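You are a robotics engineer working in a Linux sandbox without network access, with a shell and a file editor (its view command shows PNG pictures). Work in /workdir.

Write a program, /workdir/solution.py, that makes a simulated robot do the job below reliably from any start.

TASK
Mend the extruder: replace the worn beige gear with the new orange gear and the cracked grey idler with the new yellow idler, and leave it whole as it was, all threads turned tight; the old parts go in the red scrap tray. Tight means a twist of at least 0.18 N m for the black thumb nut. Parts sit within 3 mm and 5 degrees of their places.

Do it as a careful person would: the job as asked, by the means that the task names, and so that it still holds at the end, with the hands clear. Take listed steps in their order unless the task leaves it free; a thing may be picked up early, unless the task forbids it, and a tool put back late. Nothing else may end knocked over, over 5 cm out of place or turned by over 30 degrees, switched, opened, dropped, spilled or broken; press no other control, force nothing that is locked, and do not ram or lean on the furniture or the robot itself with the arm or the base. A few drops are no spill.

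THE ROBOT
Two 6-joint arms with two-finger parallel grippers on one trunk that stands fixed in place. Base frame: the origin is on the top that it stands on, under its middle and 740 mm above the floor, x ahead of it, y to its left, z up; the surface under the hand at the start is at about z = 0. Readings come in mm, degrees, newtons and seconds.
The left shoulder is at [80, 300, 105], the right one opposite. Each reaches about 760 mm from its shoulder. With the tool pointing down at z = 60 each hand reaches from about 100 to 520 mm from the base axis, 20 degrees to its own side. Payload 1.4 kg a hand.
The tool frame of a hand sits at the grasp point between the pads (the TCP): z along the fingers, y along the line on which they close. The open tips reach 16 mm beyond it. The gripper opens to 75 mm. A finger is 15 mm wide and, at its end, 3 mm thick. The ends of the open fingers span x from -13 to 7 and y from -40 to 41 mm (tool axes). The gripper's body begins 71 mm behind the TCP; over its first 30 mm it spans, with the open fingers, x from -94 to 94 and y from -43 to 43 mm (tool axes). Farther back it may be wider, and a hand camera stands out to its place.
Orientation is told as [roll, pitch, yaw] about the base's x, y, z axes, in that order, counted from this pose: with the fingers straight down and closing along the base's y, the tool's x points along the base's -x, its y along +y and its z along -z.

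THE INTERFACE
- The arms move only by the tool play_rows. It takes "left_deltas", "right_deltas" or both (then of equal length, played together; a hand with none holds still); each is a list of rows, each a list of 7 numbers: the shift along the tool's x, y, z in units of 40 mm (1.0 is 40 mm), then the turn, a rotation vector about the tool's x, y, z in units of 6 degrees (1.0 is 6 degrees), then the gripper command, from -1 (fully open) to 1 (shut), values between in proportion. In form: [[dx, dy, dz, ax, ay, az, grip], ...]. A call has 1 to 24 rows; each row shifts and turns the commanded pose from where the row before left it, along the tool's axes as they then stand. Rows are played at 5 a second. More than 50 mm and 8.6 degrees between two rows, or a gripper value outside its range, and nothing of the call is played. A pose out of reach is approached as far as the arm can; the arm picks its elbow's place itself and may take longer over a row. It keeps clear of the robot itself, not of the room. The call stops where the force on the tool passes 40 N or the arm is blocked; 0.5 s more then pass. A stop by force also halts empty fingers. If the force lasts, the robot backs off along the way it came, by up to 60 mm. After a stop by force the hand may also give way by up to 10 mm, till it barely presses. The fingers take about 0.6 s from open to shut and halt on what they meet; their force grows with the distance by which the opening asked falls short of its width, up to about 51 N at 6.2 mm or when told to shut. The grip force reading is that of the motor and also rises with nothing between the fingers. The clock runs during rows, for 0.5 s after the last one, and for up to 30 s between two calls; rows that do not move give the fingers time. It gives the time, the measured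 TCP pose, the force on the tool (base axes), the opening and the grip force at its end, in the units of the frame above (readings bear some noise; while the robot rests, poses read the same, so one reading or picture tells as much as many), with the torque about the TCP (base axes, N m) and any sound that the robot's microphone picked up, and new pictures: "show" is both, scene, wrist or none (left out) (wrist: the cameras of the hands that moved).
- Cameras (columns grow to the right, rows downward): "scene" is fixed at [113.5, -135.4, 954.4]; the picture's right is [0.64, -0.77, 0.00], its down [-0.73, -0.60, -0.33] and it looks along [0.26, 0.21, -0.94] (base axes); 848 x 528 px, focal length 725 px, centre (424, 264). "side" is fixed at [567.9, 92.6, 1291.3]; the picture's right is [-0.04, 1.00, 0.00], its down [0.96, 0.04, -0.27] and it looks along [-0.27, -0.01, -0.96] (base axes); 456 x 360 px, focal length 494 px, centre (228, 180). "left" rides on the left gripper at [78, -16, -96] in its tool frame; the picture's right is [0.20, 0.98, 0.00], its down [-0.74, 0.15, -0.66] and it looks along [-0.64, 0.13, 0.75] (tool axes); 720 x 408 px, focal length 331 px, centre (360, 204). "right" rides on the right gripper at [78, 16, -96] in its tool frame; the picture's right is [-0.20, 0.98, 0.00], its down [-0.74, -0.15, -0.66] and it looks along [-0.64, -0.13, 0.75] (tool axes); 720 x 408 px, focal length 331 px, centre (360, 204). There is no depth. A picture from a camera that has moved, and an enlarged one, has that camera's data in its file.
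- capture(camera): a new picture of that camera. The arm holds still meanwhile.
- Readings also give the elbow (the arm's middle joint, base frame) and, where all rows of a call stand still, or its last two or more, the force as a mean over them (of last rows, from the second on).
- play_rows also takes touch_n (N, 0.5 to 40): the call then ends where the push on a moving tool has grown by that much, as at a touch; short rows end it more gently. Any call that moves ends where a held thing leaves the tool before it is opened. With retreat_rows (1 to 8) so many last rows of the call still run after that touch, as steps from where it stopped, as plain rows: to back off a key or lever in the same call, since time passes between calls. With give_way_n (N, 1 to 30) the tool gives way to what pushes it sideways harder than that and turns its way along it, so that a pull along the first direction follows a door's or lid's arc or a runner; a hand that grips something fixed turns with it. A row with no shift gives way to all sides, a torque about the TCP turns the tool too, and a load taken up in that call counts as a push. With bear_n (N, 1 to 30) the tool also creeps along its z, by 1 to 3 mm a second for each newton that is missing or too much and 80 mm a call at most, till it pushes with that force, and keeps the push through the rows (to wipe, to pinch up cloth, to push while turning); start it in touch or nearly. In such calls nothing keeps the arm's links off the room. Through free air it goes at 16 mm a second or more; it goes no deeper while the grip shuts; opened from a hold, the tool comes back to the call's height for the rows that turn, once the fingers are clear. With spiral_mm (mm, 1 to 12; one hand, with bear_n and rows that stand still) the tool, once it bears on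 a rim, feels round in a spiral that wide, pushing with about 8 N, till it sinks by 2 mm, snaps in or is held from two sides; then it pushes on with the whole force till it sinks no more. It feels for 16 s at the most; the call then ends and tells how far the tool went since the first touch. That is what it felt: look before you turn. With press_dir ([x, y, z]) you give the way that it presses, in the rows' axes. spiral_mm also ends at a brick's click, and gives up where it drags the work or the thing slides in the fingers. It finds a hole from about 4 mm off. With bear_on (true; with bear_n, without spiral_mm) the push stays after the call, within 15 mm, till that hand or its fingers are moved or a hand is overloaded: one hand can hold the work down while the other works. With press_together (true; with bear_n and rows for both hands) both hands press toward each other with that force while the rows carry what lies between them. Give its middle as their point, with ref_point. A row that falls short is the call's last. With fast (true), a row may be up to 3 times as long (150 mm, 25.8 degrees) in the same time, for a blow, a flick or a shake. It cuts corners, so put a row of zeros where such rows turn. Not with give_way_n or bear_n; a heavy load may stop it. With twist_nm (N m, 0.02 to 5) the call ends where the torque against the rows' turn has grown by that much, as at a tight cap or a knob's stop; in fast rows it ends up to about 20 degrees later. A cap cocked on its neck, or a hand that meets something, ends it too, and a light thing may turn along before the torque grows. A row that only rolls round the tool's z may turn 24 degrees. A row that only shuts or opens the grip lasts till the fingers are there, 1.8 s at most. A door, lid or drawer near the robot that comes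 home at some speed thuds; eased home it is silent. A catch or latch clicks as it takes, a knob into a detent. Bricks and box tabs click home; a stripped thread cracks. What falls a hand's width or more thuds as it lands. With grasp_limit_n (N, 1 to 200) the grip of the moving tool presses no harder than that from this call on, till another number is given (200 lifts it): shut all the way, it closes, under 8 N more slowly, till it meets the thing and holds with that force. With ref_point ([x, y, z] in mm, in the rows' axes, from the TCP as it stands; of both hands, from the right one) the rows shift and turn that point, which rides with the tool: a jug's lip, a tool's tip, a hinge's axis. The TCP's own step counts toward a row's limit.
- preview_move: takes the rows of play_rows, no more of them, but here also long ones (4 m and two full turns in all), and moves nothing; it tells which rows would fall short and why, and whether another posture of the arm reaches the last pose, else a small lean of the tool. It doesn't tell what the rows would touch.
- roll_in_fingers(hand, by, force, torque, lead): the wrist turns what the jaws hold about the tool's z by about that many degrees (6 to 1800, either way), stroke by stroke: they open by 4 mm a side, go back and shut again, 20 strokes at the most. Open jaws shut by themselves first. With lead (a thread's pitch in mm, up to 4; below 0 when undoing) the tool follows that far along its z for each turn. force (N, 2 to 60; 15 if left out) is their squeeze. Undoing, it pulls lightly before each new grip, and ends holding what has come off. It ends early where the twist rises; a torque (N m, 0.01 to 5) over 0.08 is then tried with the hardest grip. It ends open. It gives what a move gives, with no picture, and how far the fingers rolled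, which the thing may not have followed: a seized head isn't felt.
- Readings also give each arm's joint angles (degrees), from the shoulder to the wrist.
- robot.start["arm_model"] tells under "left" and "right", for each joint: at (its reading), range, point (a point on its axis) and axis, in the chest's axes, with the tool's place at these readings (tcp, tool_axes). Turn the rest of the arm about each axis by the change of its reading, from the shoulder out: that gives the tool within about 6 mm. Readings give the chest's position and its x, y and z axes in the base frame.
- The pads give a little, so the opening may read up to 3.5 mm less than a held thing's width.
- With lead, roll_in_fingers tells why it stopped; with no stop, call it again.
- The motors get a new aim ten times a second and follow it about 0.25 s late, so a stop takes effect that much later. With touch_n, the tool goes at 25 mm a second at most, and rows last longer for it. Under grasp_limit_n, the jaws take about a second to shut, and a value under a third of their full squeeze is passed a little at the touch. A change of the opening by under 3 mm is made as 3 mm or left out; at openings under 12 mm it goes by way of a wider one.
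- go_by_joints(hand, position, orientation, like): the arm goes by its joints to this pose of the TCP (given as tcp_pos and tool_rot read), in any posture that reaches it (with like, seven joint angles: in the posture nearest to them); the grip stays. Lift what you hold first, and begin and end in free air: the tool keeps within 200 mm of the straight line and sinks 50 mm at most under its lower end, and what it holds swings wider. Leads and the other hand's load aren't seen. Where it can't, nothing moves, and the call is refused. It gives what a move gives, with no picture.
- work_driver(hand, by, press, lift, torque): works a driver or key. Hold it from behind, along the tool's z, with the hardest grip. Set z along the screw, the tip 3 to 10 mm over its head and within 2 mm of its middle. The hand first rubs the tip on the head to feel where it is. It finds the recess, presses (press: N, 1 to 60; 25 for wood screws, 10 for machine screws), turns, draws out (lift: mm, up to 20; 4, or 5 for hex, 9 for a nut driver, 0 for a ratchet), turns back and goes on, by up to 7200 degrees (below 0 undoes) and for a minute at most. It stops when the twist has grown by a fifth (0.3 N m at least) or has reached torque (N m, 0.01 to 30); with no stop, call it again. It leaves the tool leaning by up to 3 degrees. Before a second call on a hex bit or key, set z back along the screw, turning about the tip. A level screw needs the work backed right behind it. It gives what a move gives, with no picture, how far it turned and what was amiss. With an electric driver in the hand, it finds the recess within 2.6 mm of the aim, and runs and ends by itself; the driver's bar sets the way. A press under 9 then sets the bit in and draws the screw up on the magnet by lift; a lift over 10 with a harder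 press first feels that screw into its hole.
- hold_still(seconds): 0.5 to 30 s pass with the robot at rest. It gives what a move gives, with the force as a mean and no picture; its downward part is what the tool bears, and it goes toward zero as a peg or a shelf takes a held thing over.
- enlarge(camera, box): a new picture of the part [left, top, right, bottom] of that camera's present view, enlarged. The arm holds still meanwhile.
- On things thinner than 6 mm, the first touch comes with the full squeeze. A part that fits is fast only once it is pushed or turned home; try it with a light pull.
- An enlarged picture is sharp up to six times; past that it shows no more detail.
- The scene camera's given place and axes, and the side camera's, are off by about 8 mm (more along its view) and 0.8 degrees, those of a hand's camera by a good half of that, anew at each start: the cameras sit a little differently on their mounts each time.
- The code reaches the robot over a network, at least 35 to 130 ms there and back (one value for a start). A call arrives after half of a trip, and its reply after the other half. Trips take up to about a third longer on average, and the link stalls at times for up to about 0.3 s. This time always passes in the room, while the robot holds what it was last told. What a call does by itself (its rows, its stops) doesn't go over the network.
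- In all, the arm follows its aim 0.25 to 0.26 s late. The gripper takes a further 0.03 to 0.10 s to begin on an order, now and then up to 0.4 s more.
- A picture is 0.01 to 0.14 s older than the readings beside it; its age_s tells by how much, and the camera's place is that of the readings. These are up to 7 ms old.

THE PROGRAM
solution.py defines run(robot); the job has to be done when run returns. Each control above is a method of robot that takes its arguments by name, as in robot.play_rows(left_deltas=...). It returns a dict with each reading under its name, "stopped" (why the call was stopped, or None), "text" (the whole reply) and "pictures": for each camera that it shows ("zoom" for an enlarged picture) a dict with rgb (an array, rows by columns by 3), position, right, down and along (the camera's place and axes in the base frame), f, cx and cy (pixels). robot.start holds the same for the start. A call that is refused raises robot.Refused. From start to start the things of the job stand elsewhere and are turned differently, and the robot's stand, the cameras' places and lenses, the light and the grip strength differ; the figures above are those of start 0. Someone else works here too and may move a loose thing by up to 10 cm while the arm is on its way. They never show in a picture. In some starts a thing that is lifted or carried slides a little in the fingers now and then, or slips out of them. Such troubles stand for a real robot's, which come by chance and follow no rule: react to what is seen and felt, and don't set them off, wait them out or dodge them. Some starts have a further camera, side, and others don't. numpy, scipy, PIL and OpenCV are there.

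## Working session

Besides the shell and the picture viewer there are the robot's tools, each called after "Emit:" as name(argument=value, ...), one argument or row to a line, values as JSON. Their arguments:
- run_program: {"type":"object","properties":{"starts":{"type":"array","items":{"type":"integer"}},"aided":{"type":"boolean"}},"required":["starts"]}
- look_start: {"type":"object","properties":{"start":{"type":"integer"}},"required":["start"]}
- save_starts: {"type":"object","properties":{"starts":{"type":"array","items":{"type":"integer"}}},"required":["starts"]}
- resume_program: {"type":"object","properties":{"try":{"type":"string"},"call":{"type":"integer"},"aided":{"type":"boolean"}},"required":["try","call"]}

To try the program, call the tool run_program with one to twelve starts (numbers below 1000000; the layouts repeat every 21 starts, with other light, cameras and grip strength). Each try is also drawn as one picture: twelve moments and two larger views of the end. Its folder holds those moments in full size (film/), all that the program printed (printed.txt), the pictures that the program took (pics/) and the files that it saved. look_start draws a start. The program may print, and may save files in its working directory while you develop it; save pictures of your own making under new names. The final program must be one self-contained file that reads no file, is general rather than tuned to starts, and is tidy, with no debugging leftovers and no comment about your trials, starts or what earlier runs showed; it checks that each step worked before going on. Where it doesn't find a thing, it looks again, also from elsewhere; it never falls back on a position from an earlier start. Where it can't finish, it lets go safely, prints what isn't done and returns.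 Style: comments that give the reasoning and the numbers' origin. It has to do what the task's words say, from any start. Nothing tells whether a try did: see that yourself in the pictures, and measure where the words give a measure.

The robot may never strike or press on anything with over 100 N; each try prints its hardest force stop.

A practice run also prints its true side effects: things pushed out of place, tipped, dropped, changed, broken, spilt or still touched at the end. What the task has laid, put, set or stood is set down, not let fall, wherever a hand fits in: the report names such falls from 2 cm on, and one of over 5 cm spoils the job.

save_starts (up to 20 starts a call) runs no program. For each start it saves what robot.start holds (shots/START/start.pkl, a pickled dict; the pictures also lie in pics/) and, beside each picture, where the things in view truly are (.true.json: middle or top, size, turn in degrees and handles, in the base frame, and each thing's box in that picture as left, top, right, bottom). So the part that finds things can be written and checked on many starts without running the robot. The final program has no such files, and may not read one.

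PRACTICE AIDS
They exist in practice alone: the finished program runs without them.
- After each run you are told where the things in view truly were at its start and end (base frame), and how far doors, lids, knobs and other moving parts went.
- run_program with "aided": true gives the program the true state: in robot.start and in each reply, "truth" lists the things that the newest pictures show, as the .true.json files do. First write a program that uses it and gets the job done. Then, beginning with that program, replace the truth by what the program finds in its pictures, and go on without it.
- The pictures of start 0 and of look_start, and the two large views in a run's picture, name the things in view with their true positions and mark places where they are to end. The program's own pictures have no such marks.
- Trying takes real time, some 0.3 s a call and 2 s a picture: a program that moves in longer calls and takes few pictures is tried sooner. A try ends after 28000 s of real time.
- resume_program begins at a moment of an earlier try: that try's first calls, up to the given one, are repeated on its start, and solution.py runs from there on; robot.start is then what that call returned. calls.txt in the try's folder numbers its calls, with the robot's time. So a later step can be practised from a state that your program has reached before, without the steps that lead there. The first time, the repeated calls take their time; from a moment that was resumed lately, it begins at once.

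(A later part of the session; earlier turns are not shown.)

Emit:
run_program(
  starts=[72,73,74,75,76,77,78,79,80,81,82,83],
)

```text
start 72: the program ran to its end; ended at 485 s after 278 calls; force stops 0; side effects: none; picture: runs/053_start72/film.png
truly, at the start (base frame, mm): orange gear middle [323.0, 378.0, 12.0], turned 75.0 degrees; yellow idler middle [128.0, 164.0, 6.0], turned -61.0 degrees; extruder cover middle [280.0, 120.0, 84.0], turned -90.0 degrees; black thumb nut middle [280.0, 130.0, 94.0], turned -90.0 degrees; worn beige gear middle [280.0, 130.0, 67.0], turned -90.0 degrees; cracked grey idler middle [280.0, 155.0, 73.0], turned -90.0 degrees; red scrap tray top [295.0, -28.0, 4.0], turned -90.0 degrees; fan bridge middle [425.0, -330.0, 23.0], turned -90.0 degrees; bridge rest middle [425.0, -330.0, 6.0], turned -90.0 degrees; spares board middle [295.0, 280.0, 11.0], turned -90.0 degrees; stepper driver middle [340.0, -178.0, 18.0], turned -90.0 degrees; controller leaflet middle [579.0, -330.0, 133.0], turned -90.0 degrees; stepper driver middle [290.0, -178.0, 18.0], turned -90.0 degrees; extruder leaflet middle [592.0, 246.0, 133.0], turned -97.0 degrees; stepper driver middle [340.0, -126.0, 18.0], turned -90.0 degrees; driver holder middle [290.0, -152.0, 6.0], turned -90.0 degrees
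truly, at the end (base frame, mm): orange gear middle [323.0, 378.0, 12.0], turned 75.0 degrees; yellow idler middle [128.0, 164.0, 6.0], turned -61.0 degrees; extruder cover middle [281.0, 120.0, 84.0], turned -89.0 degrees; black thumb nut middle [280.0, 130.0, 100.0], turned -168.0 degrees; worn beige gear middle [280.0, 130.0, 67.0], turned -90.0 degrees; cracked grey idler middle [280.0, 155.0, 73.0], turned -90.0 degrees; red scrap tray top [295.0, -28.0, 4.0], turned -90.0 degrees; fan bridge middle [425.0, -330.0, 23.0], turned -90.0 degrees; bridge rest middle [425.0, -330.0, 6.0], turned -90.0 degrees; stepper driver middle [340.0, -178.0, 18.0], turned -90.0 degrees; controller leaflet middle [579.0, -330.0, 133.0], turned -90.0 degrees; stepper driver middle [290.0, -178.0, 18.0], turned -90.0 degrees; stepper driver middle [340.0, -126.0, 18.0], turned -90.0 degrees; driver holder middle [290.0, -152.0, 6.0], turned -90.0 degrees; stepper driver middle [290.0, -126.0, 18.0], turned -90.0 degrees; steel thumb nut middle [235.0, -178.0, 13.0], turned -90.0 degrees
truly, parts that move: motor pinion turns from 0 (shut) to 360 (open) degrees: 0 at the start, 0 to 0 on the way, 0 at the end
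Trouble: the arm was stopped (stopped in row 7 (left hand): the held thing left the tool; the commanded pose is now the measured one)
Trouble: the arm was stopped (stopped in row 7 (left hand): the held thing left the tool; the commanded pose is now the measured one)
Trouble: the arm was stopped (stopped in row 7 (left hand): the held thing left the tool; the commanded pose is now the measured one)
Trouble: the arm was stopped (stopped in row 7 (left hand): the held thing left the tool; the commanded pose is now the measured one)
Trouble: the arm was stopped (stopped in row 7 (left hand): the held thing left the tool; the commanded pose is now the measured one)
Trouble: the arm was stopped (stopped in row 7 (left hand): the held thing left the tool; the commanded pose is now the measured one)
Trouble: the arm was stopped (stopped in row 7 (left hand): the held thing left the tool; the commanded pose is now the measured one)
Trouble: the arm was stopped (stopped in row 8 (left hand): the held thing left the tool; the commanded pose is now the measured one)
Trouble: the arm was stopped (stopped in row 8 (left hand): the held thing left the tool; the commanded pose is now the measured one)
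Trouble: the arm was stopped (stopped in row 8 (left hand): the held thing left the tool; the commanded pose is now the measured one)
Trouble: the arm was stopped (stopped in row 8 (left hand): the held thing left the tool; the commanded pose is now the measured one)
Trouble: the arm was stopped (stopped in row 8 (left hand): the held thing left the tool; the commanded pose is now the measured one)
Not done: the old idler is not in the scrap tray; the old gear is not in the scrap tray; the new gear is not fitted; the new idler is not fitted; the cover is not fitted; the thumb nut is not fitted; the thumb nut is not tight

start 73: the program ran to its end; ended at 866 s after 509 calls; force stops 0; side effects: none; picture: runs/053_start73/film.png
truly, at the start (base frame, mm): orange gear middle [148.0, 130.0, 12.0], turned -5.0 degrees; yellow idler middle [420.0, 172.0, 6.0], turned 68.0 degrees; extruder cover middle [280.0, 120.0, 84.0], turned -90.0 degrees; black thumb nut middle [280.0, 130.0, 94.0], turned -90.0 degrees; worn beige gear middle [280.0, 130.0, 67.0], turned -90.0 degrees; cracked grey idler middle [280.0, 155.0, 73.0], turned -90.0 degrees; red scrap tray top [295.0, -28.0, 4.0], turned -90.0 degrees; fan bridge middle [425.0, -330.0, 23.0], turned -90.0 degrees; bridge rest middle [425.0, -330.0, 6.0], turned -90.0 degrees; stepper driver middle [340.0, -178.0, 18.0], turned -90.0 degrees; controller leaflet middle [579.0, -330.0, 133.0], turned -90.0 degrees; stepper driver middle [290.0, -178.0, 18.0], turned -90.0 degrees; stepper driver middle [340.0, -126.0, 18.0], turned -90.0 degrees; extruder leaflet middle [596.0, 214.0, 133.0], turned -85.0 degrees; spares board middle [226.0, 247.0, 11.0], turned -63.0 degrees; driver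 holder middle [290.0, -152.0, 6.0], turned -90.0 degrees
truly, at the end (base frame, mm): orange gear middle [280.0, 130.0, 67.0], turned -37.0 degrees; yellow idler middle [280.0, 155.0, 73.0], turned -90.0 degrees; extruder cover middle [280.0, 120.0, 84.0], turned -90.0 degrees; black thumb nut middle [280.0, 130.0, 95.0], turned -113.0 degrees; worn beige gear middle [255.0, -38.0, 16.0], turned 6.0 degrees; cracked grey idler middle [319.0, -29.0, 10.0], turned -89.0 degrees; red scrap tray top [295.0, -28.0, 4.0], turned -90.0 degrees; fan bridge middle [425.0, -330.0, 23.0], turned -90.0 degrees; bridge rest middle [425.0, -330.0, 6.0], turned -90.0 degrees; stepper driver middle [340.0, -178.0, 18.0], turned -90.0 degrees; controller leaflet middle [579.0, -330.0, 133.0], turned -90.0 degrees; stepper driver middle [290.0, -178.0, 18.0], turned -90.0 degrees; stepper driver middle [340.0, -126.0, 18.0], turned -90.0 degrees; motor pinion middle [280.0, 95.0, 60.0], turned to 0.0 degrees (shut 0.0, open 360.0); driver holder middle [290.0, -152.0, 6.0], turned -90.0 degrees; stepper driver middle [290.0, -126.0, 18.0], turned -90.0 degrees
truly, parts that move: motor pinion turns from 0 (shut) to 360 (open) degrees: 0 at the start, 0 to 0 on the way, 0 at the end
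Done.

start 74: the program ran to its end; ended at 931 s after 562 calls; force stops 0; side effects: none; picture: runs/053_start74/film.png
truly, at the start (base frame, mm): orange gear middle [184.0, 184.0, 12.0], turned 14.0 degrees; yellow idler middle [365.0, 323.0, 11.0], turned 44.0 degrees; extruder cover middle [280.0, 120.0, 84.0], turned -90.0 degrees; black thumb nut middle [280.0, 130.0, 94.0], turned -90.0 degrees; worn beige gear middle [280.0, 130.0, 67.0], turned -90.0 degrees; cracked grey idler middle [280.0, 155.0, 73.0], turned -90.0 degrees; red scrap tray top [295.0, -28.0, 4.0], turned -90.0 degrees; fan bridge middle [425.0, -330.0, 23.0], turned -90.0 degrees; bridge rest middle [425.0, -330.0, 6.0], turned -90.0 degrees; stepper driver middle [340.0, -178.0, 18.0], turned -90.0 degrees; controller leaflet middle [579.0, -330.0, 133.0], turned -90.0 degrees; spares board middle [256.0, 317.0, 11.0], turned -87.0 degrees; stepper driver middle [290.0, -178.0, 18.0], turned -90.0 degrees; stepper driver middle [340.0, -126.0, 18.0], turned -90.0 degrees; driver holder middle [290.0, -152.0, 6.0], turned -90.0 degrees; extruder leaflet middle [603.0, 218.0, 133.0], turned -87.0 degrees
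truly, at the end (base frame, mm): orange gear middle [280.0, 130.0, 67.0], turned -144.0 degrees; yellow idler middle [280.0, 155.0, 73.0], turned -90.0 degrees; extruder cover middle [281.0, 120.0, 84.0], turned -89.0 degrees; black thumb nut middle [280.0, 130.0, 95.0], turned -124.0 degrees; worn beige gear middle [247.0, -19.0, 16.0], turned -16.0 degrees; cracked grey idler middle [317.0, -19.0, 10.0], turned -87.0 degrees; red scrap tray top [295.0, -28.0, 4.0], turned -90.0 degrees; fan bridge middle [425.0, -330.0, 23.0], turned -90.0 degrees; bridge rest middle [425.0, -330.0, 6.0], turned -90.0 degrees; stepper driver middle [340.0, -178.0, 18.0], turned -90.0 degrees; controller leaflet middle [579.0, -330.0, 133.0], turned -90.0 degrees; stepper driver middle [290.0, -178.0, 18.0], turned -90.0 degrees; stepper driver middle [340.0, -126.0, 18.0], turned -90.0 degrees; driver holder middle [290.0, -152.0, 6.0], turned -90.0 degrees; motor pinion middle [280.0, 95.0, 60.0], turned to 4.0 degrees (shut 0.0, open 360.0); stepper driver middle [290.0, -126.0, 18.0], turned -90.0 degrees
truly, parts that move: motor pinion turns from 0 (shut) to 360 (open) degrees: 0 at the start, 0 to 4 on the way, 4 at the end
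Trouble: it slipped out of the fingers
Trouble: it slipped out of the fingers
Done.

start 75: the program ran to its end; ended at 822 s after 514 calls; force stops 0; side effects: none; picture: runs/053_start75/film.png
truly, at the start (base frame, mm): orange gear middle [311.0, 130.0, 12.0], turned 160.0 degrees; yellow idler middle [259.0, 324.0, 10.0], turned 63.0 degrees; extruder cover middle [230.0, 70.0, 84.0], turned -90.0 degrees; black thumb nut middle [230.0, 80.0, 94.0], turned -90.0 degrees; worn beige gear middle [230.0, 80.0, 67.0], turned -90.0 degrees; cracked grey idler middle [230.0, 105.0, 73.0], turned -90.0 degrees; red scrap tray top [245.0, -78.0, 4.0], turned -90.0 degrees; fan bridge middle [375.0, -380.0, 23.0], turned -90.0 degrees; bridge rest middle [375.0, -380.0, 6.0], turned -90.0 degrees; controller leaflet middle [529.0, -380.0, 133.0], turned -90.0 degrees; stepper driver middle [290.0, -228.0, 18.0], turned -90.0 degrees; stepper driver middle [290.0, -176.0, 18.0], turned -90.0 degrees; stepper driver middle [240.0, -228.0, 18.0], turned -90.0 degrees; spares board middle [230.0, 275.0, 11.0], turned -117.0 degrees; driver holder middle [240.0, -202.0, 6.0], turned -90.0 degrees; stepper driver middle [240.0, -176.0, 18.0], turned -90.0 degrees
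truly, at the end (base frame, mm): orange gear middle [230.0, 80.0, 67.0], turned 111.0 degrees; yellow idler middle [230.0, 105.0, 73.0], turned -90.0 degrees; extruder cover middle [230.0, 70.0, 84.0], turned -90.0 degrees; black thumb nut middle [230.0, 80.0, 95.0], turned -136.0 degrees; worn beige gear middle [205.0, -80.0, 16.0], turned -174.0 degrees; cracked grey idler middle [270.0, -79.0, 10.0], turned -90.0 degrees; red scrap tray top [245.0, -78.0, 4.0], turned -90.0 degrees; fan bridge middle [375.0, -380.0, 23.0], turned -90.0 degrees; bridge rest middle [375.0, -380.0, 6.0], turned -90.0 degrees; controller leaflet middle [529.0, -380.0, 133.0], turned -90.0 degrees; stepper driver middle [290.0, -228.0, 18.0], turned -90.0 degrees; stepper driver middle [290.0, -176.0, 18.0], turned -90.0 degrees; stepper driver middle [240.0, -228.0, 18.0], turned -90.0 degrees; motor pinion middle [230.0, 45.0, 60.0], turned to 0.0 degrees (shut 0.0, open 360.0); driver holder middle [240.0, -202.0, 6.0], turned -90.0 degrees; stepper driver middle [240.0, -176.0, 18.0], turned -90.0 degrees
truly, parts that move: motor pinion turns from 0 (shut) to 360 (open) degrees: 0 at the start, 0 to 0 on the way, 0 at the end
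Done.

start 76: the program ran to its end; ended at 831 s after 517 calls; force stops 0; side effects: none; picture: runs/053_start76/film.png
truly, at the start (base frame, mm): orange gear middle [349.0, 72.0, 16.0], turned 167.0 degrees; yellow idler middle [229.0, 372.0, 6.0], turned 73.0 degrees; extruder cover middle [280.0, 120.0, 84.0], turned -90.0 degrees; black thumb nut middle [280.0, 130.0, 94.0], turned -90.0 degrees; worn beige gear middle [280.0, 130.0, 67.0], turned -90.0 degrees; cracked grey idler middle [280.0, 155.0, 73.0], turned -90.0 degrees; red scrap tray top [295.0, -28.0, 4.0], turned -90.0 degrees; fan bridge middle [425.0, -330.0, 23.0], turned -90.0 degrees; bridge rest middle [425.0, -330.0, 6.0], turned -90.0 degrees; spares board middle [295.0, 280.0, 11.0], turned -90.0 degrees; stepper driver middle [340.0, -178.0, 18.0], turned -90.0 degrees; controller leaflet middle [579.0, -330.0, 133.0], turned -90.0 degrees; stepper driver middle [290.0, -178.0, 18.0], turned -90.0 degrees; stepper driver middle [340.0, -126.0, 18.0], turned -90.0 degrees; driver holder middle [290.0, -152.0, 6.0], turned -90.0 degrees; stepper driver middle [290.0, -126.0, 18.0], turned -90.0 degrees
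truly, at the end (base frame, mm): orange gear middle [280.0, 130.0, 67.0], turned 69.0 degrees; yellow idler middle [280.0, 155.0, 73.0], turned -90.0 degrees; extruder cover middle [281.0, 120.0, 84.0], turned -89.0 degrees; black thumb nut middle [280.0, 130.0, 95.0], turned 178.0 degrees; worn beige gear middle [254.0, -28.0, 16.0], turned -95.0 degrees; cracked grey idler middle [319.0, -36.0, 10.0], turned -91.0 degrees; red scrap tray top [295.0, -28.0, 4.0], turned -90.0 degrees; fan bridge middle [425.0, -330.0, 23.0], turned -90.0 degrees; bridge rest middle [425.0, -330.0, 6.0], turned -90.0 degrees; stepper driver middle [340.0, -178.0, 18.0], turned -90.0 degrees; controller leaflet middle [579.0, -330.0, 133.0], turned -90.0 degrees; stepper driver middle [290.0, -178.0, 18.0], turned -90.0 degrees; stepper driver middle [340.0, -126.0, 18.0], turned -90.0 degrees; driver holder middle [290.0, -152.0, 6.0], turned -90.0 degrees; motor pinion middle [280.0, 95.0, 60.0], turned to 0.0 degrees (shut 0.0, open 360.0); stepper driver middle [290.0, -126.0, 18.0], turned -90.0 degrees
truly, parts that move: motor pinion turns from 0 (shut) to 360 (open) degrees: 0 at the start, 0 to 0 on the way, 0 at the end
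Done.

start 77: the program ran to its end; ended at 911 s after 595 calls; force stops 0; side effects: none; picture: runs/053_start77/film.png
truly, at the start (base frame, mm): orange gear middle [162.0, 228.0, 12.0], turned 31.0 degrees; yellow idler middle [330.0, 397.0, 6.0], turned -84.0 degrees; extruder cover middle [280.0, 120.0, 84.0], turned -90.0 degrees; black thumb nut middle [280.0, 130.0, 94.0], turned -90.0 degrees; worn beige gear middle [280.0, 130.0, 67.0], turned -90.0 degrees; cracked grey idler middle [280.0, 155.0, 73.0], turned -90.0 degrees; red scrap tray top [295.0, -28.0, 4.0], turned -90.0 degrees; fan bridge middle [425.0, -330.0, 23.0], turned -90.0 degrees; bridge rest middle [425.0, -330.0, 6.0], turned -90.0 degrees; spares board middle [295.0, 280.0, 11.0], turned -90.0 degrees; stepper driver middle [340.0, -178.0, 18.0], turned -90.0 degrees; controller leaflet middle [579.0, -330.0, 133.0], turned -90.0 degrees; stepper driver middle [290.0, -178.0, 18.0], turned -90.0 degrees; stepper driver middle [340.0, -126.0, 18.0], turned -90.0 degrees; driver holder middle [290.0, -152.0, 6.0], turned -90.0 degrees; extruder leaflet middle [578.0, 157.0, 133.0], turned -91.0 degrees
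truly, at the end (base frame, mm): orange gear middle [280.0, 130.0, 67.0], turned -91.0 degrees; yellow idler middle [280.0, 155.0, 73.0], turned -90.0 degrees; extruder cover middle [280.0, 120.0, 84.0], turned -90.0 degrees; black thumb nut middle [280.0, 130.0, 95.0], turned -124.0 degrees; worn beige gear middle [241.0, -28.0, 16.0], turned -5.0 degrees; cracked grey idler middle [313.0, -21.0, 10.0], turned -90.0 degrees; red scrap tray top [291.0, -28.0, 4.0], turned -90.0 degrees; fan bridge middle [425.0, -330.0, 23.0], turned -90.0 degrees; bridge rest middle [425.0, -330.0, 6.0], turned -90.0 degrees; stepper driver middle [340.0, -178.0, 18.0], turned -90.0 degrees; controller leaflet middle [579.0, -330.0, 133.0], turned -90.0 degrees; stepper driver middle [290.0, -178.0, 18.0], turned -90.0 degrees; stepper driver middle [340.0, -126.0, 18.0], turned -90.0 degrees; driver holder middle [290.0, -152.0, 6.0], turned -90.0 degrees; motor pinion middle [280.0, 95.0, 60.0], turned to 0.1 degrees (shut 0.0, open 360.0); stepper driver middle [290.0, -126.0, 18.0], turned -90.0 degrees
truly, parts that move: motor pinion turns from 0 (shut) to 360 (open) degrees: 0 at the start, 0 to 0.1 on the way, 0.1 at the end
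Trouble: it slipped out of the fingers
Trouble: the thumb nut is not where it was
Done.

start 78: the program ran to its end; ended at 973 s after 628 calls; force stops 0; side effects: none; picture: runs/053_start78/film.png
truly, at the start (base frame, mm): orange gear middle [140.0, 513.0, 21.0], turned 155.0 degrees; yellow idler middle [375.0, 331.0, 6.0], turned -174.0 degrees; extruder cover middle [280.0, 320.0, 84.0], turned -90.0 degrees; black thumb nut middle [280.0, 330.0, 94.0], turned -90.0 degrees; worn beige gear middle [280.0, 330.0, 67.0], turned -90.0 degrees; cracked grey idler middle [280.0, 355.0, 73.0], turned -90.0 degrees; red scrap tray top [295.0, 172.0, 4.0], turned -90.0 degrees; black terminal plug middle [354.0, -308.0, 18.0], turned -90.0 degrees; motor pinion middle [280.0, 295.0, 60.0], turned to 0.0 degrees (shut 0.0, open 360.0); orange terminal plug middle [312.0, -334.0, 18.0], turned -90.0 degrees; plug holder middle [290.0, -308.0, 8.0], turned -90.0 degrees; grey relay middle [268.0, -282.0, 23.0], turned -90.0 degrees; memory stick middle [268.0, -334.0, 28.0], turned -90.0 degrees; red scrap tray middle [295.0, 172.0, 12.0], turned -90.0 degrees; fan bridge middle [425.0, -130.0, 23.0], turned -90.0 degrees; red fuse middle [228.0, -282.0, 16.0], turned -90.0 degrees
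truly, at the end (base frame, mm): orange gear middle [280.0, 330.0, 67.0], turned 69.0 degrees; yellow idler middle [280.0, 355.0, 73.0], turned -90.0 degrees; extruder cover middle [280.0, 320.0, 84.0], turned -90.0 degrees; black thumb nut middle [280.0, 330.0, 95.0], turned 169.0 degrees; worn beige gear middle [244.0, 165.0, 16.0], turned -96.0 degrees; cracked grey idler middle [315.0, 172.0, 10.0], turned -90.0 degrees; red scrap tray top [295.0, 172.0, 4.0], turned -90.0 degrees; black terminal plug middle [354.0, -308.0, 18.0], turned -90.0 degrees; green terminal plug middle [312.0, -282.0, 18.0], turned -90.0 degrees; orange terminal plug middle [312.0, -334.0, 18.0], turned -90.0 degrees; plug holder middle [290.0, -308.0, 8.0], turned -90.0 degrees; grey relay middle [268.0, -282.0, 23.0], turned -90.0 degrees; memory stick middle [268.0, -334.0, 28.0], turned -90.0 degrees; fan bridge middle [425.0, -130.0, 23.0], turned -90.0 degrees; red fuse middle [228.0, -282.0, 16.0], turned -90.0 degrees; blue fuse middle [228.0, -334.0, 16.0], turned -90.0 degrees
truly, parts that move: motor pinion turns from 0 (shut) to 360 (open) degrees: 0 at the start, 0 to 0 on the way, 0 at the end
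Trouble: it slipped out of the fingers
Trouble: the cover is not where it was
Done.

start 79: the program ran to its end; ended at 934 s after 596 calls; force stops 0; side effects: none; picture: runs/053_start79/film.png
truly, at the start (base frame, mm): orange gear middle [145.0, 188.0, 12.0], turned -65.0 degrees; yellow idler middle [110.0, 80.0, 6.0], turned 106.0 degrees; extruder cover middle [230.0, 70.0, 84.0], turned -90.0 degrees; black thumb nut middle [230.0, 80.0, 94.0], turned -90.0 degrees; worn beige gear middle [230.0, 80.0, 67.0], turned -90.0 degrees; cracked grey idler middle [230.0, 105.0, 73.0], turned -90.0 degrees; red scrap tray top [245.0, -78.0, 4.0], turned -90.0 degrees; fan bridge middle [375.0, -380.0, 23.0], turned -90.0 degrees; bridge rest middle [375.0, -380.0, 6.0], turned -90.0 degrees; controller leaflet middle [529.0, -380.0, 133.0], turned -90.0 degrees; stepper driver middle [290.0, -228.0, 18.0], turned -90.0 degrees; spares board middle [259.0, 241.0, 11.0], turned -87.0 degrees; stepper driver middle [290.0, -176.0, 18.0], turned -90.0 degrees; stepper driver middle [240.0, -228.0, 18.0], turned -90.0 degrees; extruder leaflet middle [542.0, 151.0, 133.0], turned -83.0 degrees; driver holder middle [240.0, -202.0, 6.0], turned -90.0 degrees
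truly, at the end (base frame, mm): orange gear middle [230.0, 80.0, 67.0], turned -154.0 degrees; yellow idler middle [230.0, 105.0, 73.0], turned -90.0 degrees; extruder cover middle [230.0, 70.0, 84.0], turned -90.0 degrees; black thumb nut middle [230.0, 80.0, 94.0], turned -152.0 degrees; worn beige gear middle [204.0, -87.0, 16.0], turned 18.0 degrees; cracked grey idler middle [268.0, -77.0, 10.0], turned -89.0 degrees; red scrap tray top [245.0, -78.0, 4.0], turned -90.0 degrees; fan bridge middle [375.0, -380.0, 23.0], turned -90.0 degrees; bridge rest middle [375.0, -380.0, 6.0], turned -90.0 degrees; controller leaflet middle [529.0, -380.0, 133.0], turned -90.0 degrees; stepper driver middle [290.0, -228.0, 18.0], turned -90.0 degrees; stepper driver middle [290.0, -176.0, 18.0], turned -90.0 degrees; stepper driver middle [240.0, -228.0, 18.0], turned -90.0 degrees; driver holder middle [240.0, -202.0, 6.0], turned -90.0 degrees; motor pinion middle [230.0, 45.0, 60.0], turned to -0.0 degrees (shut 0.0, open 360.0); stepper driver middle [240.0, -176.0, 18.0], turned -90.0 degrees
truly, parts that move: motor pinion turns from 0 (shut) to 360 (open) degrees: 0 at the start, 0 to 0 on the way, -0 at the end
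Trouble: it slipped out of the fingers
Trouble: it slipped out of the fingers
Done.

start 80: the program ran to its end; ended at 868 s after 509 calls; force stops 0; side effects: none; picture: runs/053_start80/film.png
truly, at the start (base frame, mm): orange gear middle [287.0, 409.0, 19.0], turned 106.0 degrees; yellow idler middle [124.0, 496.0, 6.0], turned 10.0 degrees; extruder cover middle [280.0, 320.0, 84.0], turned -90.0 degrees; black thumb nut middle [280.0, 330.0, 94.0], turned -90.0 degrees; worn beige gear middle [280.0, 330.0, 67.0], turned -90.0 degrees; cracked grey idler middle [280.0, 355.0, 73.0], turned -90.0 degrees; red scrap tray top [295.0, 172.0, 4.0], turned -90.0 degrees; black terminal plug middle [354.0, -308.0, 18.0], turned -90.0 degrees; motor pinion middle [280.0, 295.0, 60.0], turned to 0.0 degrees (shut 0.0, open 360.0); green terminal plug middle [312.0, -282.0, 18.0], turned -90.0 degrees; orange terminal plug middle [312.0, -334.0, 18.0], turned -90.0 degrees; plug holder middle [290.0, -308.0, 8.0], turned -90.0 degrees; grey relay middle [268.0, -282.0, 23.0], turned -90.0 degrees; memory stick middle [268.0, -334.0, 28.0], turned -90.0 degrees; red scrap tray middle [295.0, 172.0, 12.0], turned -90.0 degrees; fan bridge middle [425.0, -130.0, 23.0], turned -90.0 degrees
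truly, at the end (base frame, mm): orange gear middle [280.0, 330.0, 67.0], turned -80.0 degrees; yellow idler middle [280.0, 355.0, 73.0], turned -90.0 degrees; extruder cover middle [280.0, 320.0, 84.0], turned -90.0 degrees; black thumb nut middle [280.0, 330.0, 95.0], turned -80.0 degrees; worn beige gear middle [253.0, 165.0, 16.0], turned 5.0 degrees; cracked grey idler middle [317.0, 173.0, 10.0], turned -90.0 degrees; red scrap tray top [295.0, 172.0, 4.0], turned -90.0 degrees; black terminal plug middle [354.0, -308.0, 18.0], turned -90.0 degrees; green terminal plug middle [312.0, -282.0, 18.0], turned -90.0 degrees; plug holder middle [290.0, -308.0, 8.0], turned -90.0 degrees; grey relay middle [268.0, -282.0, 23.0], turned -90.0 degrees; memory stick middle [268.0, -334.0, 28.0], turned -90.0 degrees; motor pinion middle [280.0, 295.0, 60.0], turned to 0.0 degrees (shut 0.0, open 360.0); fan bridge middle [425.0, -130.0, 23.0], turned -90.0 degrees; red fuse middle [228.0, -282.0, 16.0], turned -90.0 degrees; blue fuse middle [228.0, -334.0, 16.0], turned -90.0 degrees
truly, parts that move: motor pinion turns from 0 (shut) to 360 (open) degrees: 0 at the start, 0 to 0 on the way, 0 at the end
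Done.

start 81: the program ran to its end; ended at 895 s after 526 calls; force stops 0; side effects: none; picture: runs/053_start81/film.png
truly, at the start (base frame, mm): orange gear middle [248.0, 175.0, 17.0], turned 91.0 degrees; yellow idler middle [254.0, 285.0, 14.0], turned 42.0 degrees; extruder cover middle [230.0, 70.0, 84.0], turned -90.0 degrees; black thumb nut middle [230.0, 80.0, 94.0], turned -90.0 degrees; worn beige gear middle [230.0, 80.0, 67.0], turned -90.0 degrees; cracked grey idler middle [230.0, 105.0, 73.0], turned -90.0 degrees; red scrap tray top [245.0, -78.0, 4.0], turned -90.0 degrees; fan bridge middle [375.0, -380.0, 23.0], turned -90.0 degrees; bridge rest middle [375.0, -380.0, 6.0], turned -90.0 degrees; controller leaflet middle [529.0, -380.0, 133.0], turned -90.0 degrees; stepper driver middle [290.0, -228.0, 18.0], turned -90.0 degrees; spares board middle [281.0, 278.0, 11.0], turned -55.0 degrees; stepper driver middle [290.0, -176.0, 18.0], turned -90.0 degrees; stepper driver middle [240.0, -228.0, 18.0], turned -90.0 degrees; driver holder middle [240.0, -202.0, 6.0], turned -90.0 degrees; stepper driver middle [240.0, -176.0, 18.0], turned -90.0 degrees
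truly, at the end (base frame, mm): orange gear middle [230.0, 80.0, 67.0], turned -27.0 degrees; yellow idler middle [230.0, 105.0, 73.0], turned -90.0 degrees; extruder cover middle [230.0, 70.0, 84.0], turned -89.0 degrees; black thumb nut middle [230.0, 80.0, 94.0], turned -176.0 degrees; worn beige gear middle [198.0, -79.0, 16.0], turned -95.0 degrees; cracked grey idler middle [267.0, -79.0, 10.0], turned -89.0 degrees; red scrap tray top [241.0, -78.0, 4.0], turned -90.0 degrees; fan bridge middle [375.0, -380.0, 23.0], turned -90.0 degrees; bridge rest middle [375.0, -380.0, 6.0], turned -90.0 degrees; controller leaflet middle [529.0, -380.0, 133.0], turned -90.0 degrees; stepper driver middle [290.0, -228.0, 18.0], turned -90.0 degrees; stepper driver middle [290.0, -176.0, 18.0], turned -90.0 degrees; stepper driver middle [240.0, -228.0, 18.0], turned -90.0 degrees; motor pinion middle [230.0, 45.0, 60.0], turned to 0.0 degrees (shut 0.0, open 360.0); driver holder middle [240.0, -202.0, 6.0], turned -90.0 degrees; stepper driver middle [240.0, -176.0, 18.0], turned -90.0 degrees
truly, parts that move: motor pinion turns from 0 (shut) to 360 (open) degrees: 0 at the start, 0 to 0 on the way, 0 at the end
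Done.

start 82: the program ran to its end; ended at 856 s after 521 calls; force stops 0; side effects: none; picture: runs/053_start82/film.png
truly, at the start (base frame, mm): orange gear middle [196.0, 359.0, 17.0], turned 68.0 degrees; yellow idler middle [295.0, 358.0, 11.0], turned 65.0 degrees; extruder cover middle [230.0, 120.0, 84.0], turned -90.0 degrees; black thumb nut middle [230.0, 130.0, 94.0], turned -90.0 degrees; worn beige gear middle [230.0, 130.0, 67.0], turned -90.0 degrees; cracked grey idler middle [230.0, 155.0, 73.0], turned -90.0 degrees; red scrap tray top [245.0, -28.0, 4.0], turned -90.0 degrees; fan bridge middle [375.0, -330.0, 23.0], turned -90.0 degrees; bridge rest middle [375.0, -330.0, 6.0], turned -90.0 degrees; controller leaflet middle [529.0, -330.0, 133.0], turned -90.0 degrees; extruder leaflet middle [529.0, 237.0, 133.0], turned -91.0 degrees; spares board middle [296.0, 297.0, 11.0], turned -90.0 degrees; stepper driver middle [290.0, -178.0, 18.0], turned -90.0 degrees; stepper driver middle [240.0, -178.0, 18.0], turned -90.0 degrees; stepper driver middle [290.0, -126.0, 18.0], turned -90.0 degrees; driver holder middle [240.0, -152.0, 6.0], turned -90.0 degrees
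truly, at the end (base frame, mm): orange gear middle [230.0, 130.0, 67.0], turned -91.0 degrees; yellow idler middle [230.0, 155.0, 73.0], turned -90.0 degrees; extruder cover middle [230.0, 120.0, 84.0], turned -90.0 degrees; black thumb nut middle [230.0, 130.0, 95.0], turned -112.0 degrees; worn beige gear middle [205.0, -20.0, 16.0], turned -95.0 degrees; cracked grey idler middle [271.0, -28.0, 10.0], turned -90.0 degrees; red scrap tray top [245.0, -28.0, 4.0], turned -90.0 degrees; fan bridge middle [375.0, -330.0, 23.0], turned -90.0 degrees; bridge rest middle [375.0, -330.0, 6.0], turned -90.0 degrees; controller leaflet middle [529.0, -330.0, 133.0], turned -90.0 degrees; stepper driver middle [290.0, -178.0, 18.0], turned -90.0 degrees; motor pinion middle [230.0, 95.0, 60.0], turned to 0.0 degrees (shut 0.0, open 360.0); stepper driver middle [240.0, -178.0, 18.0], turned -90.0 degrees; stepper driver middle [290.0, -126.0, 18.0], turned -90.0 degrees; driver holder middle [240.0, -152.0, 6.0], turned -90.0 degrees; stepper driver middle [240.0, -126.0, 18.0], turned -90.0 degrees
truly, parts that move: motor pinion turns from 0 (shut) to 360 (open) degrees: 0 at the start, 0 to 0 on the way, 0 at the end
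Done.

start 83: the program ran to its end; ended at 805 s after 505 calls; force stops 0; side effects: none; picture: runs/053_start83/film.png
truly, at the start (base frame, mm): orange gear middle [326.0, 324.0, 19.0], turned 16.0 degrees; yellow idler middle [135.0, 151.0, 6.0], turned -153.0 degrees; extruder cover middle [280.0, 120.0, 84.0], turned -90.0 degrees; black thumb nut middle [280.0, 130.0, 94.0], turned -90.0 degrees; worn beige gear middle [280.0, 130.0, 67.0], turned -90.0 degrees; cracked grey idler middle [280.0, 155.0, 73.0], turned -90.0 degrees; red scrap tray top [295.0, -28.0, 4.0], turned -90.0 degrees; fan bridge middle [425.0, -330.0, 23.0], turned -90.0 degrees; bridge rest middle [425.0, -330.0, 6.0], turned -90.0 degrees; spares board middle [292.0, 270.0, 11.0], turned -89.0 degrees; stepper driver middle [340.0, -178.0, 18.0], turned -90.0 degrees; controller leaflet middle [579.0, -330.0, 133.0], turned -90.0 degrees; stepper driver middle [290.0, -178.0, 18.0], turned -90.0 degrees; stepper driver middle [340.0, -126.0, 18.0], turned -90.0 degrees; driver holder middle [290.0, -152.0, 6.0], turned -90.0 degrees; extruder leaflet middle [568.0, 159.0, 133.0], turned -74.0 degrees
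truly, at the end (base frame, mm): orange gear middle [280.0, 130.0, 67.0], turned -79.0 degrees; yellow idler middle [280.0, 155.0, 73.0], turned -90.0 degrees; extruder cover middle [281.0, 120.0, 84.0], turned -89.0 degrees; black thumb nut middle [280.0, 130.0, 95.0], turned -123.0 degrees; worn beige gear middle [254.0, -22.0, 16.0], turned -174.0 degrees; cracked grey idler middle [318.0, -30.0, 10.0], turned -92.0 degrees; red scrap tray top [295.0, -28.0, 4.0], turned -90.0 degrees; fan bridge middle [425.0, -330.0, 23.0], turned -90.0 degrees; bridge rest middle [425.0, -330.0, 6.0], turned -90.0 degrees; stepper driver middle [340.0, -178.0, 18.0], turned -90.0 degrees; controller leaflet middle [579.0, -330.0, 133.0], turned -90.0 degrees; stepper driver middle [290.0, -178.0, 18.0], turned -90.0 degrees; stepper driver middle [340.0, -126.0, 18.0], turned -90.0 degrees; driver holder middle [290.0, -152.0, 6.0], turned -90.0 degrees; motor pinion middle [280.0, 95.0, 60.0], turned to 0.0 degrees (shut 0.0, open 360.0); stepper driver middle [290.0, -126.0, 18.0], turned -90.0 degrees
truly, parts that move: motor pinion turns from 0 (shut) to 360 (open) degrees: 0 at the start, 0 to 0 on the way, 0 at the end
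Done.
```

```bash
cd /workdir && ls runs/053_start72 runs/053_start72/pics | head -60; sed -n 1,6p runs/053_start72/calls.txt | cut -c1-250; sed -n 95,150p runs/053_start72/calls.txt | cut -c1-220
```

```text
runs/053_start72:
calls.txt
film
film.png
pics
printed.txt
solution.py

runs/053_start72/pics:
000_left.json
000_left.png
000_right.json
000_right.png
000_scene.json
000_scene.png
000_side.json
000_side.png
005_left.json
005_left.png
010_left.json
010_left.png
012_left.json
012_left.png
015_left.json
015_left.png
017_left.json
017_left.png
020_left.json
020_left.png
022_left.json
022_left.png
029_left.json
029_left.png
036_left.json
036_left.png
044_left.json
044_left.png
052_left.json
052_left.png
053_zoom.json
053_zoom.png
163_left.json
163_left.png
164_zoom.json
164_zoom.png
177_left.json
177_left.png
178_zoom.json
178_zoom.png
191_left.json
191_left.png
192_zoom.json
192_zoom.png
206_left.json
206_left.png
207_zoom.json
207_zoom.png
220_left.json
220_left.png
221_zoom.json
1 2.0 s play_rows
2 3.0 s play_rows
3 5.9 s play_rows
4 6.0 s capture
5 7.0 s play_rows
6 8.4 s play_rows
95 177.8 s play_rows
96 181.6 s play_rows
97 183.2 s play_rows
98 184.4 s play_rows
99 187.2 s play_rows
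100 188.0 s go_by_joints
101 191.6 s play_rows
102 192.8 s play_rows
103 196.6 s play_rows
104 198.2 s play_rows
105 199.4 s play_rows
106 202.3 s play_rows
107 203.1 s go_by_joints
108 206.7 s play_rows
109 207.9 s play_rows
110 211.7 s play_rows
111 213.3 s play_rows
112 214.5 s play_rows
113 217.6 s play_rows
114 218.4 s go_by_joints
115 222.1 s play_rows
116 223.3 s play_rows
117 227.1 s play_rows
118 228.7 s play_rows
119 229.9 s play_rows
120 232.9 s play_rows
121 233.7 s go_by_joints
122 237.3 s play_rows
123 238.5 s play_rows
124 240.4 s play_rows
125 241.8 s play_rows
126 243.4 s play_rows
127 244.2 s go_by_joints
128 247.4 s play_rows
129 248.2 s play_rows
130 249.4 s play_rows
131 252.1 s play_rows
132 252.2 s capture
133 252.3 s enlarge
134 253.3 s go_by_joints
135 256.9 s play_rows
136 258.1 s play_rows
137 260.5 s play_rows
138 261.7 s play_rows
139 263.3 s play_rows
140 264.1 s go_by_joints
141 267.3 s play_rows
142 268.1 s play_rows
143 269.3 s play_rows
144 271.9 s play_rows
145 272.0 s capture
146 272.2 s enlarge
147 273.2 s go_by_joints
148 276.8 s play_rows
149 278.5 s play_rows
150 280.4 s play_rows
```

View /workdir/runs/053_start72/film.png

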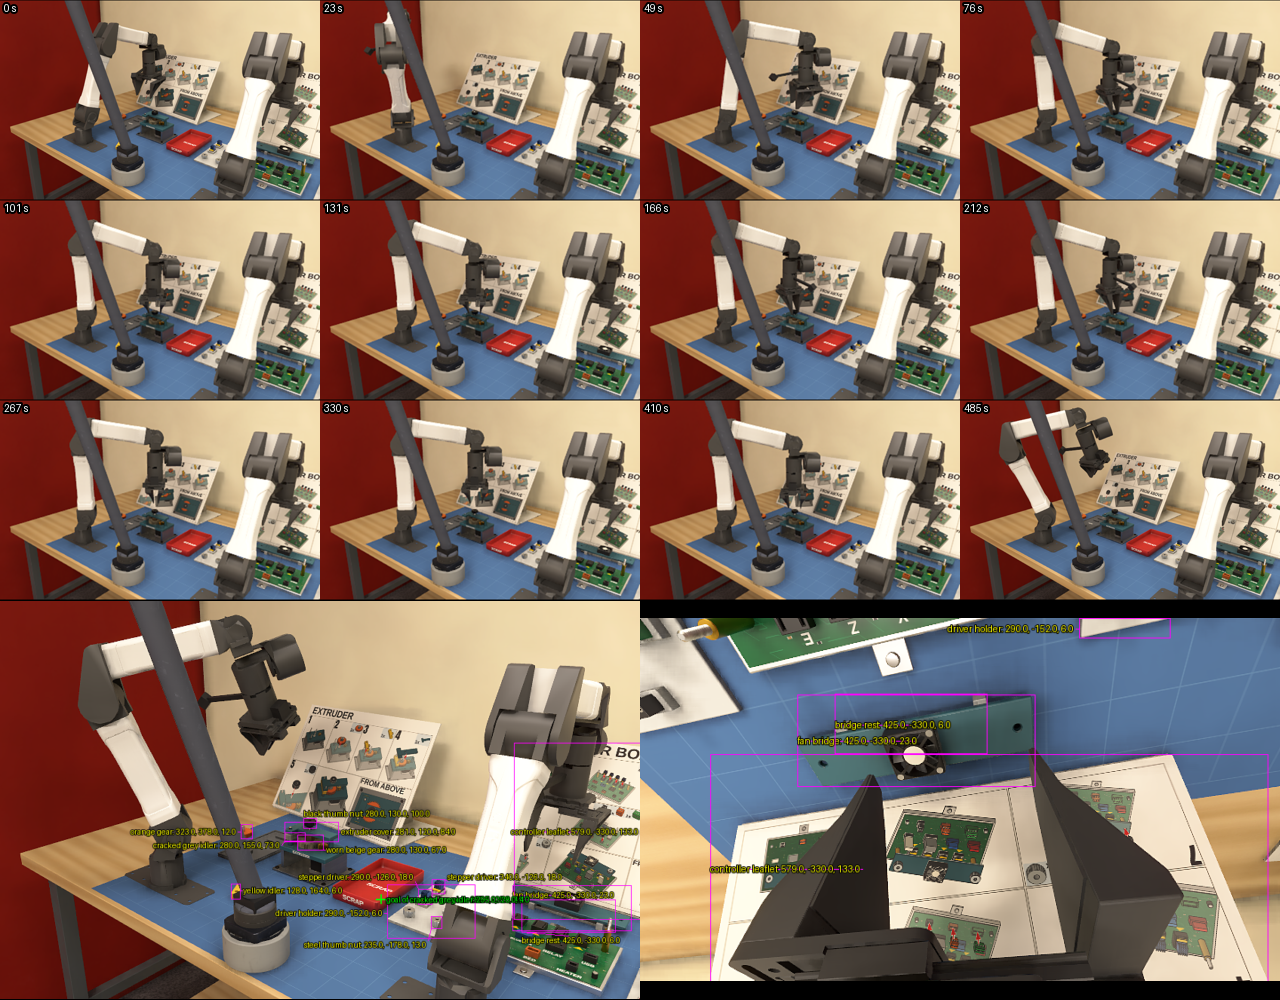

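```bash
cd /workdir && cat > solution.py <<'E'
def show(r,tag):
    t=[(x['name'],x.get('centre'),x.get('yaw'),x.get('tilt')) for x in r.get('truth') or [] if 'black thumb' in x['name'] or 'cover' in x['name']]
    print(tag,r['left_tcp_pos'],r['left_joint angles'][-1],r['left_force'],r['left_ft_torque'],r['left_gripper_width'],r['left_grasp_force'],r.get('stopped'),t)
def run(robot):
    show(robot.start,'start')
    for k in range(14):
        r=robot.play_rows(left_deltas=[[0,0,0,0,0,-2.444,1]],show='wrist' if k%2==0 else 'none')
        show(r,k)
    for k in range(4):
        r=robot.play_rows(left_deltas=[[0,0,-0.1,0,0,0,1]],show='wrist')
        show(r,'up')
E
```

```text
(no output)
```

Emit:
resume_program(
  try="053_start72",
  call=123,
  aided=true,
)

```text
start 72: the program ran to its end; ended at 254 s after 18 calls; force stops 0; side effects: none; picture: runs/054_start72/film.png
truly, at the start (base frame, mm): orange gear middle [323.0, 378.0, 12.0], turned 75.0 degrees; yellow idler middle [128.0, 164.0, 6.0], turned -61.0 degrees; extruder cover middle [280.0, 120.0, 84.0], turned -90.0 degrees; black thumb nut middle [280.0, 130.0, 94.0], turned -90.0 degrees; worn beige gear middle [280.0, 130.0, 67.0], turned -90.0 degrees; cracked grey idler middle [280.0, 155.0, 73.0], turned -90.0 degrees; red scrap tray top [295.0, -28.0, 4.0], turned -90.0 degrees; fan bridge middle [425.0, -330.0, 23.0], turned -90.0 degrees; bridge rest middle [425.0, -330.0, 6.0], turned -90.0 degrees; spares board middle [295.0, 280.0, 11.0], turned -90.0 degrees; stepper driver middle [340.0, -178.0, 18.0], turned -90.0 degrees; controller leaflet middle [579.0, -330.0, 133.0], turned -90.0 degrees; stepper driver middle [290.0, -178.0, 18.0], turned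 -90.0 degrees; extruder leaflet middle [592.0, 246.0, 133.0], turned -97.0 degrees; stepper driver middle [340.0, -126.0, 18.0], turned -90.0 degrees; driver holder middle [290.0, -152.0, 6.0], turned -90.0 degrees
truly, at the end (base frame, mm): orange gear middle [323.0, 378.0, 12.0], turned 75.0 degrees; yellow idler middle [128.0, 164.0, 6.0], turned -61.0 degrees; extruder cover middle [280.0, 120.0, 84.0], turned -90.0 degrees; black thumb nut middle [280.0, 130.0, 100.0], turned 28.0 degrees; worn beige gear middle [280.0, 130.0, 67.0], turned -90.0 degrees; cracked grey idler middle [280.0, 155.0, 73.0], turned -90.0 degrees; red scrap tray top [295.0, -28.0, 4.0], turned -90.0 degrees; motor pinion middle [280.0, 95.0, 60.0], turned to 0.0 degrees (shut 0.0, open 360.0); fan bridge middle [425.0, -330.0, 23.0], turned -90.0 degrees; bridge rest middle [425.0, -330.0, 6.0], turned -90.0 degrees; stepper driver middle [340.0, -178.0, 18.0], turned -90.0 degrees; red scrap tray middle [295.0, -28.0, 12.0], turned -90.0 degrees; controller leaflet middle [579.0, -330.0, 133.0], turned -90.0 degrees; stepper driver middle [290.0, -178.0, 18.0], turned -90.0 degrees; spares board middle [295.0, 280.0, 11.0], turned -90.0 degrees; stepper driver middle [340.0, -126.0, 18.0], turned -90.0 degrees
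truly, parts that move: motor pinion turns from 0 (shut) to 360 (open) degrees: 0 at the start, 0 to 0 on the way, 0 at the end
thumb nut', [280.0, 130.0, 100.0], 29.0, 0)]
5 [284.9, 123.0, 106.7] -37.7 [-4.2, 4.2, -2.3] [-0.05, 0.0, -0.07] 0.0 39.1 None [('extruder cover', [280.0, 120.0, 84.0], -90.0, 0), ('black thumb nut', [280.0, 130.0, 100.0], 29.0, 0)]
6 [284.6, 123.1, 107.3] -25.0 [-4.3, 4.3, -2.7] [0.0, 0.07, -0.06] 0.0 38.7 None [('extruder cover', [280.0, 120.0, 84.0], -90.0, 0), ('black thumb nut', [280.0, 130.0, 100.0], 29.0, 0)]
7 [283.4, 123.3, 108.0] -11.9 [-5.1, 3.4, -2.2] [-0.03, 0.06, -0.04] 0.0 39.0 None [('extruder cover', [280.0, 120.0, 84.0], -90.0, 0), ('black thumb nut', [280.0, 130.0, 100.0], 29.0, 0)]
8 [284.0, 123.4, 107.1] 0.8 [-5.4, 2.9, -2.1] [-0.08, 0.0, -0.03] 0.0 38.6 None [('extruder cover', [280.0, 120.0, 84.0], -90.0, 0), ('black thumb nut', [280.0, 130.0, 100.0], 29.0, 0)]
9 [285.8, 122.9, 107.5] 13.6 [-0.5, 0.4, -0.2] [-0.05, -0.01, -0.04] 0.0 38.2 None [('extruder cover', [280.0, 120.0, 84.0], -90.0, 0), ('black thumb nut', [280.0, 130.0, 100.0], 29.0, 0)]
10 [287.0, 122.3, 106.0] 27.6 [4.2, -3.0, 1.5] [-0.08, -0.03, -0.08] 0.0 38.4 None [('extruder cover', [280.0, 120.0, 84.0], -90.0, 0), ('black thumb nut', [280.0, 130.0, 100.0], 29.0, 0)]
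11 [286.3, 122.6, 106.0] 40.8 [4.0, -4.0, 2.0] [-0.04, -0.04, -0.06] 0.0 38.1 None [('extruder cover', [280.0, 120.0, 84.0], -90.0, 0), ('black thumb nut', [280.0, 130.0, 100.0], 29.0, 0)]
12 [286.0, 123.5, 105.7] 52.6 [4.4, -2.9, 1.4] [-0.04, -0.09, -0.05] 0.0 38.3 None [('extruder cover', [280.0, 120.0, 84.0], -90.0, 0), ('black thumb nut', [280.0, 130.0, 100.0], 29.0, 0)]
13 [285.3, 122.6, 105.4] 66.2 [3.6, -3.5, 1.9] [0.01, -0.06, -0.02] 0.0 38.9 None [('extruder cover', [280.0, 120.0, 84.0], -90.0, 0), ('black thumb nut', [280.0, 130.0, 100.0], 29.0, 0)]
up [286.1, 121.7, 105.4] 68.6 [1.3, -2.1, -1.1] [-0.05, -0.05, -0.04] 0.0 38.6 None [('extruder cover', [280.0, 120.0, 84.0], -90.0, 0), ('black thumb nut', [280.0, 130.0, 100.0], 29.0, 0)]
up [284.5, 122.6, 106.2] 68.6 [-1.0, 0.0, -3.6] [-0.05, -0.06, -0.06] 0.0 38.7 None [('extruder cover', [280.0, 120.0, 84.0], -90.0, 0), ('black thumb nut', [280.0, 130.0, 100.0], 28.0, 0)]
up [284.0, 123.2, 109.9] 68.6 [-0.7, -1.1, -3.5] [-0.01, -0.06, -0.04] 0.0 38.9 None [('extruder cover', [280.0, 120.0, 84.0], -90.0, 0), ('black thumb nut', [280.0, 130.0, 100.0], 28.0, 0)]
up [284.3, 122.6, 114.9] 68.6 [-0.5, 0.1, -3.8] [-0.04, -0.04, -0.03] 0.0 38.5 None [('extruder cover', [280.0, 120.0, 84.0], -90.0, 0), ('black thumb nut', [280.0, 130.0, 100.0], 28.0, 0)]
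```

```bash
cd /workdir && head -8 runs/054_start72/printed.txt; ls runs/054_start72/pics; cat mont.py
```

```text
start [280.6, 136.3, 108.3] -106.9 [1.1, 0.5, 2.1] [-0.06, 0.06, -0.06] 24.8 50.2 None [('extruder cover', [280.0, 120.0, 84.0], -90.0, 0), ('black thumb nut', [280.0, 130.0, 100.0], 39.0, 0)]
0 [282.1, 137.5, 108.3] -96.2 [-1.4, 3.9, 2.4] [-0.01, 0.02, -0.36] 24.8 49.7 None [('extruder cover', [280.0, 120.0, 84.0], -90.0, 0), ('black thumb nut', [280.0, 130.0, 100.0], 41.0, 0)]
1 [282.1, 137.3, 109.1] -80.4 [-3.2, 3.4, 2.7] [0.07, 0.11, -0.05] 23.4 49.5 None [('extruder cover', [280.0, 120.0, 84.0], -90.0, 0), ('black thumb nut', [280.0, 130.0, 100.0], 41.0, 0)]
2 [282.3, 136.4, 109.4] -70.1 [-3.0, 2.6, 2.4] [0.0, 0.19, -0.78] 23.8 49.9 None [('extruder cover', [280.0, 120.0, 84.0], -90.0, 0), ('black thumb nut', [280.0, 130.0, 100.0], 41.0, 0)]
3 [283.4, 130.5, 109.8] -54.9 [-5.2, -4.6, 2.3] [0.09, 0.45, -0.03] 22.4 37.9 None [('extruder cover', [280.0, 120.0, 84.0], -90.0, 0), ('black thumb nut', [280.0, 130.0, 100.0], 41.0, 0)]
4 [285.6, 122.5, 105.6] -47.7 [0.6, 0.1, -0.8] [-0.04, -0.05, 0.05] 0.0 38.5 stopped in row 1 (left hand): the held thing left the tool; the commanded pose is now the measured one [('extruder cover', [280.0, 120.0, 84.0], -90.0, 0), ('black thumb nut', [280.0, 130.0, 100.0], 29.0, 0)]
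5 [284.9, 123.0, 106.7] -37.7 [-4.2, 4.2, -2.3] [-0.05, 0.0, -0.07] 0.0 39.1 None [('extruder cover', [280.0, 120.0, 84.0], -90.0, 0), ('black thumb nut', [280.0, 130.0, 100.0], 29.0, 0)]
6 [284.6, 123.1, 107.3] -25.0 [-4.3, 4.3, -2.7] [0.0, 0.07, -0.06] 0.0 38.7 None [('extruder cover', [280.0, 120.0, 84.0], -90.0, 0), ('black thumb nut', [280.0, 130.0, 100.0], 29.0, 0)]
155_left.json
155_left.png
157_left.json
157_left.png
159_left.json
159_left.png
161_left.json
161_left.png
163_left.json
163_left.png
165_left.json
165_left.png
167_left.json
167_left.png
170_left.json
170_left.png
171_left.json
171_left.png
172_left.json
172_left.png
173_left.json
173_left.png
import sys,cv2,numpy as np
def mont(files,out,cols=3,w=None):
    ims=[cv2.imread(f) if isinstance(f,str) else f for f in files]
    h0,w0=ims[0].shape[:2]
    if w: h0=int(h0*w/w0); w0=w
    ims=[cv2.resize(i,(w0,h0),interpolation=cv2.INTER_AREA if i.shape[1]>w0 else cv2.INTER_CUBIC) for i in ims]
    while len(ims)%cols: ims.append(np.zeros_like(ims[0]))
    cv2.imwrite(out,np.vstack([np.hstack(ims[i:i+cols]) for i in range(0,len(ims),cols)]))
if __name__=='__main__':
    mont(sys.argv[4:],sys.argv[1],int(sys.argv[2]),int(sys.argv[3]))
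```

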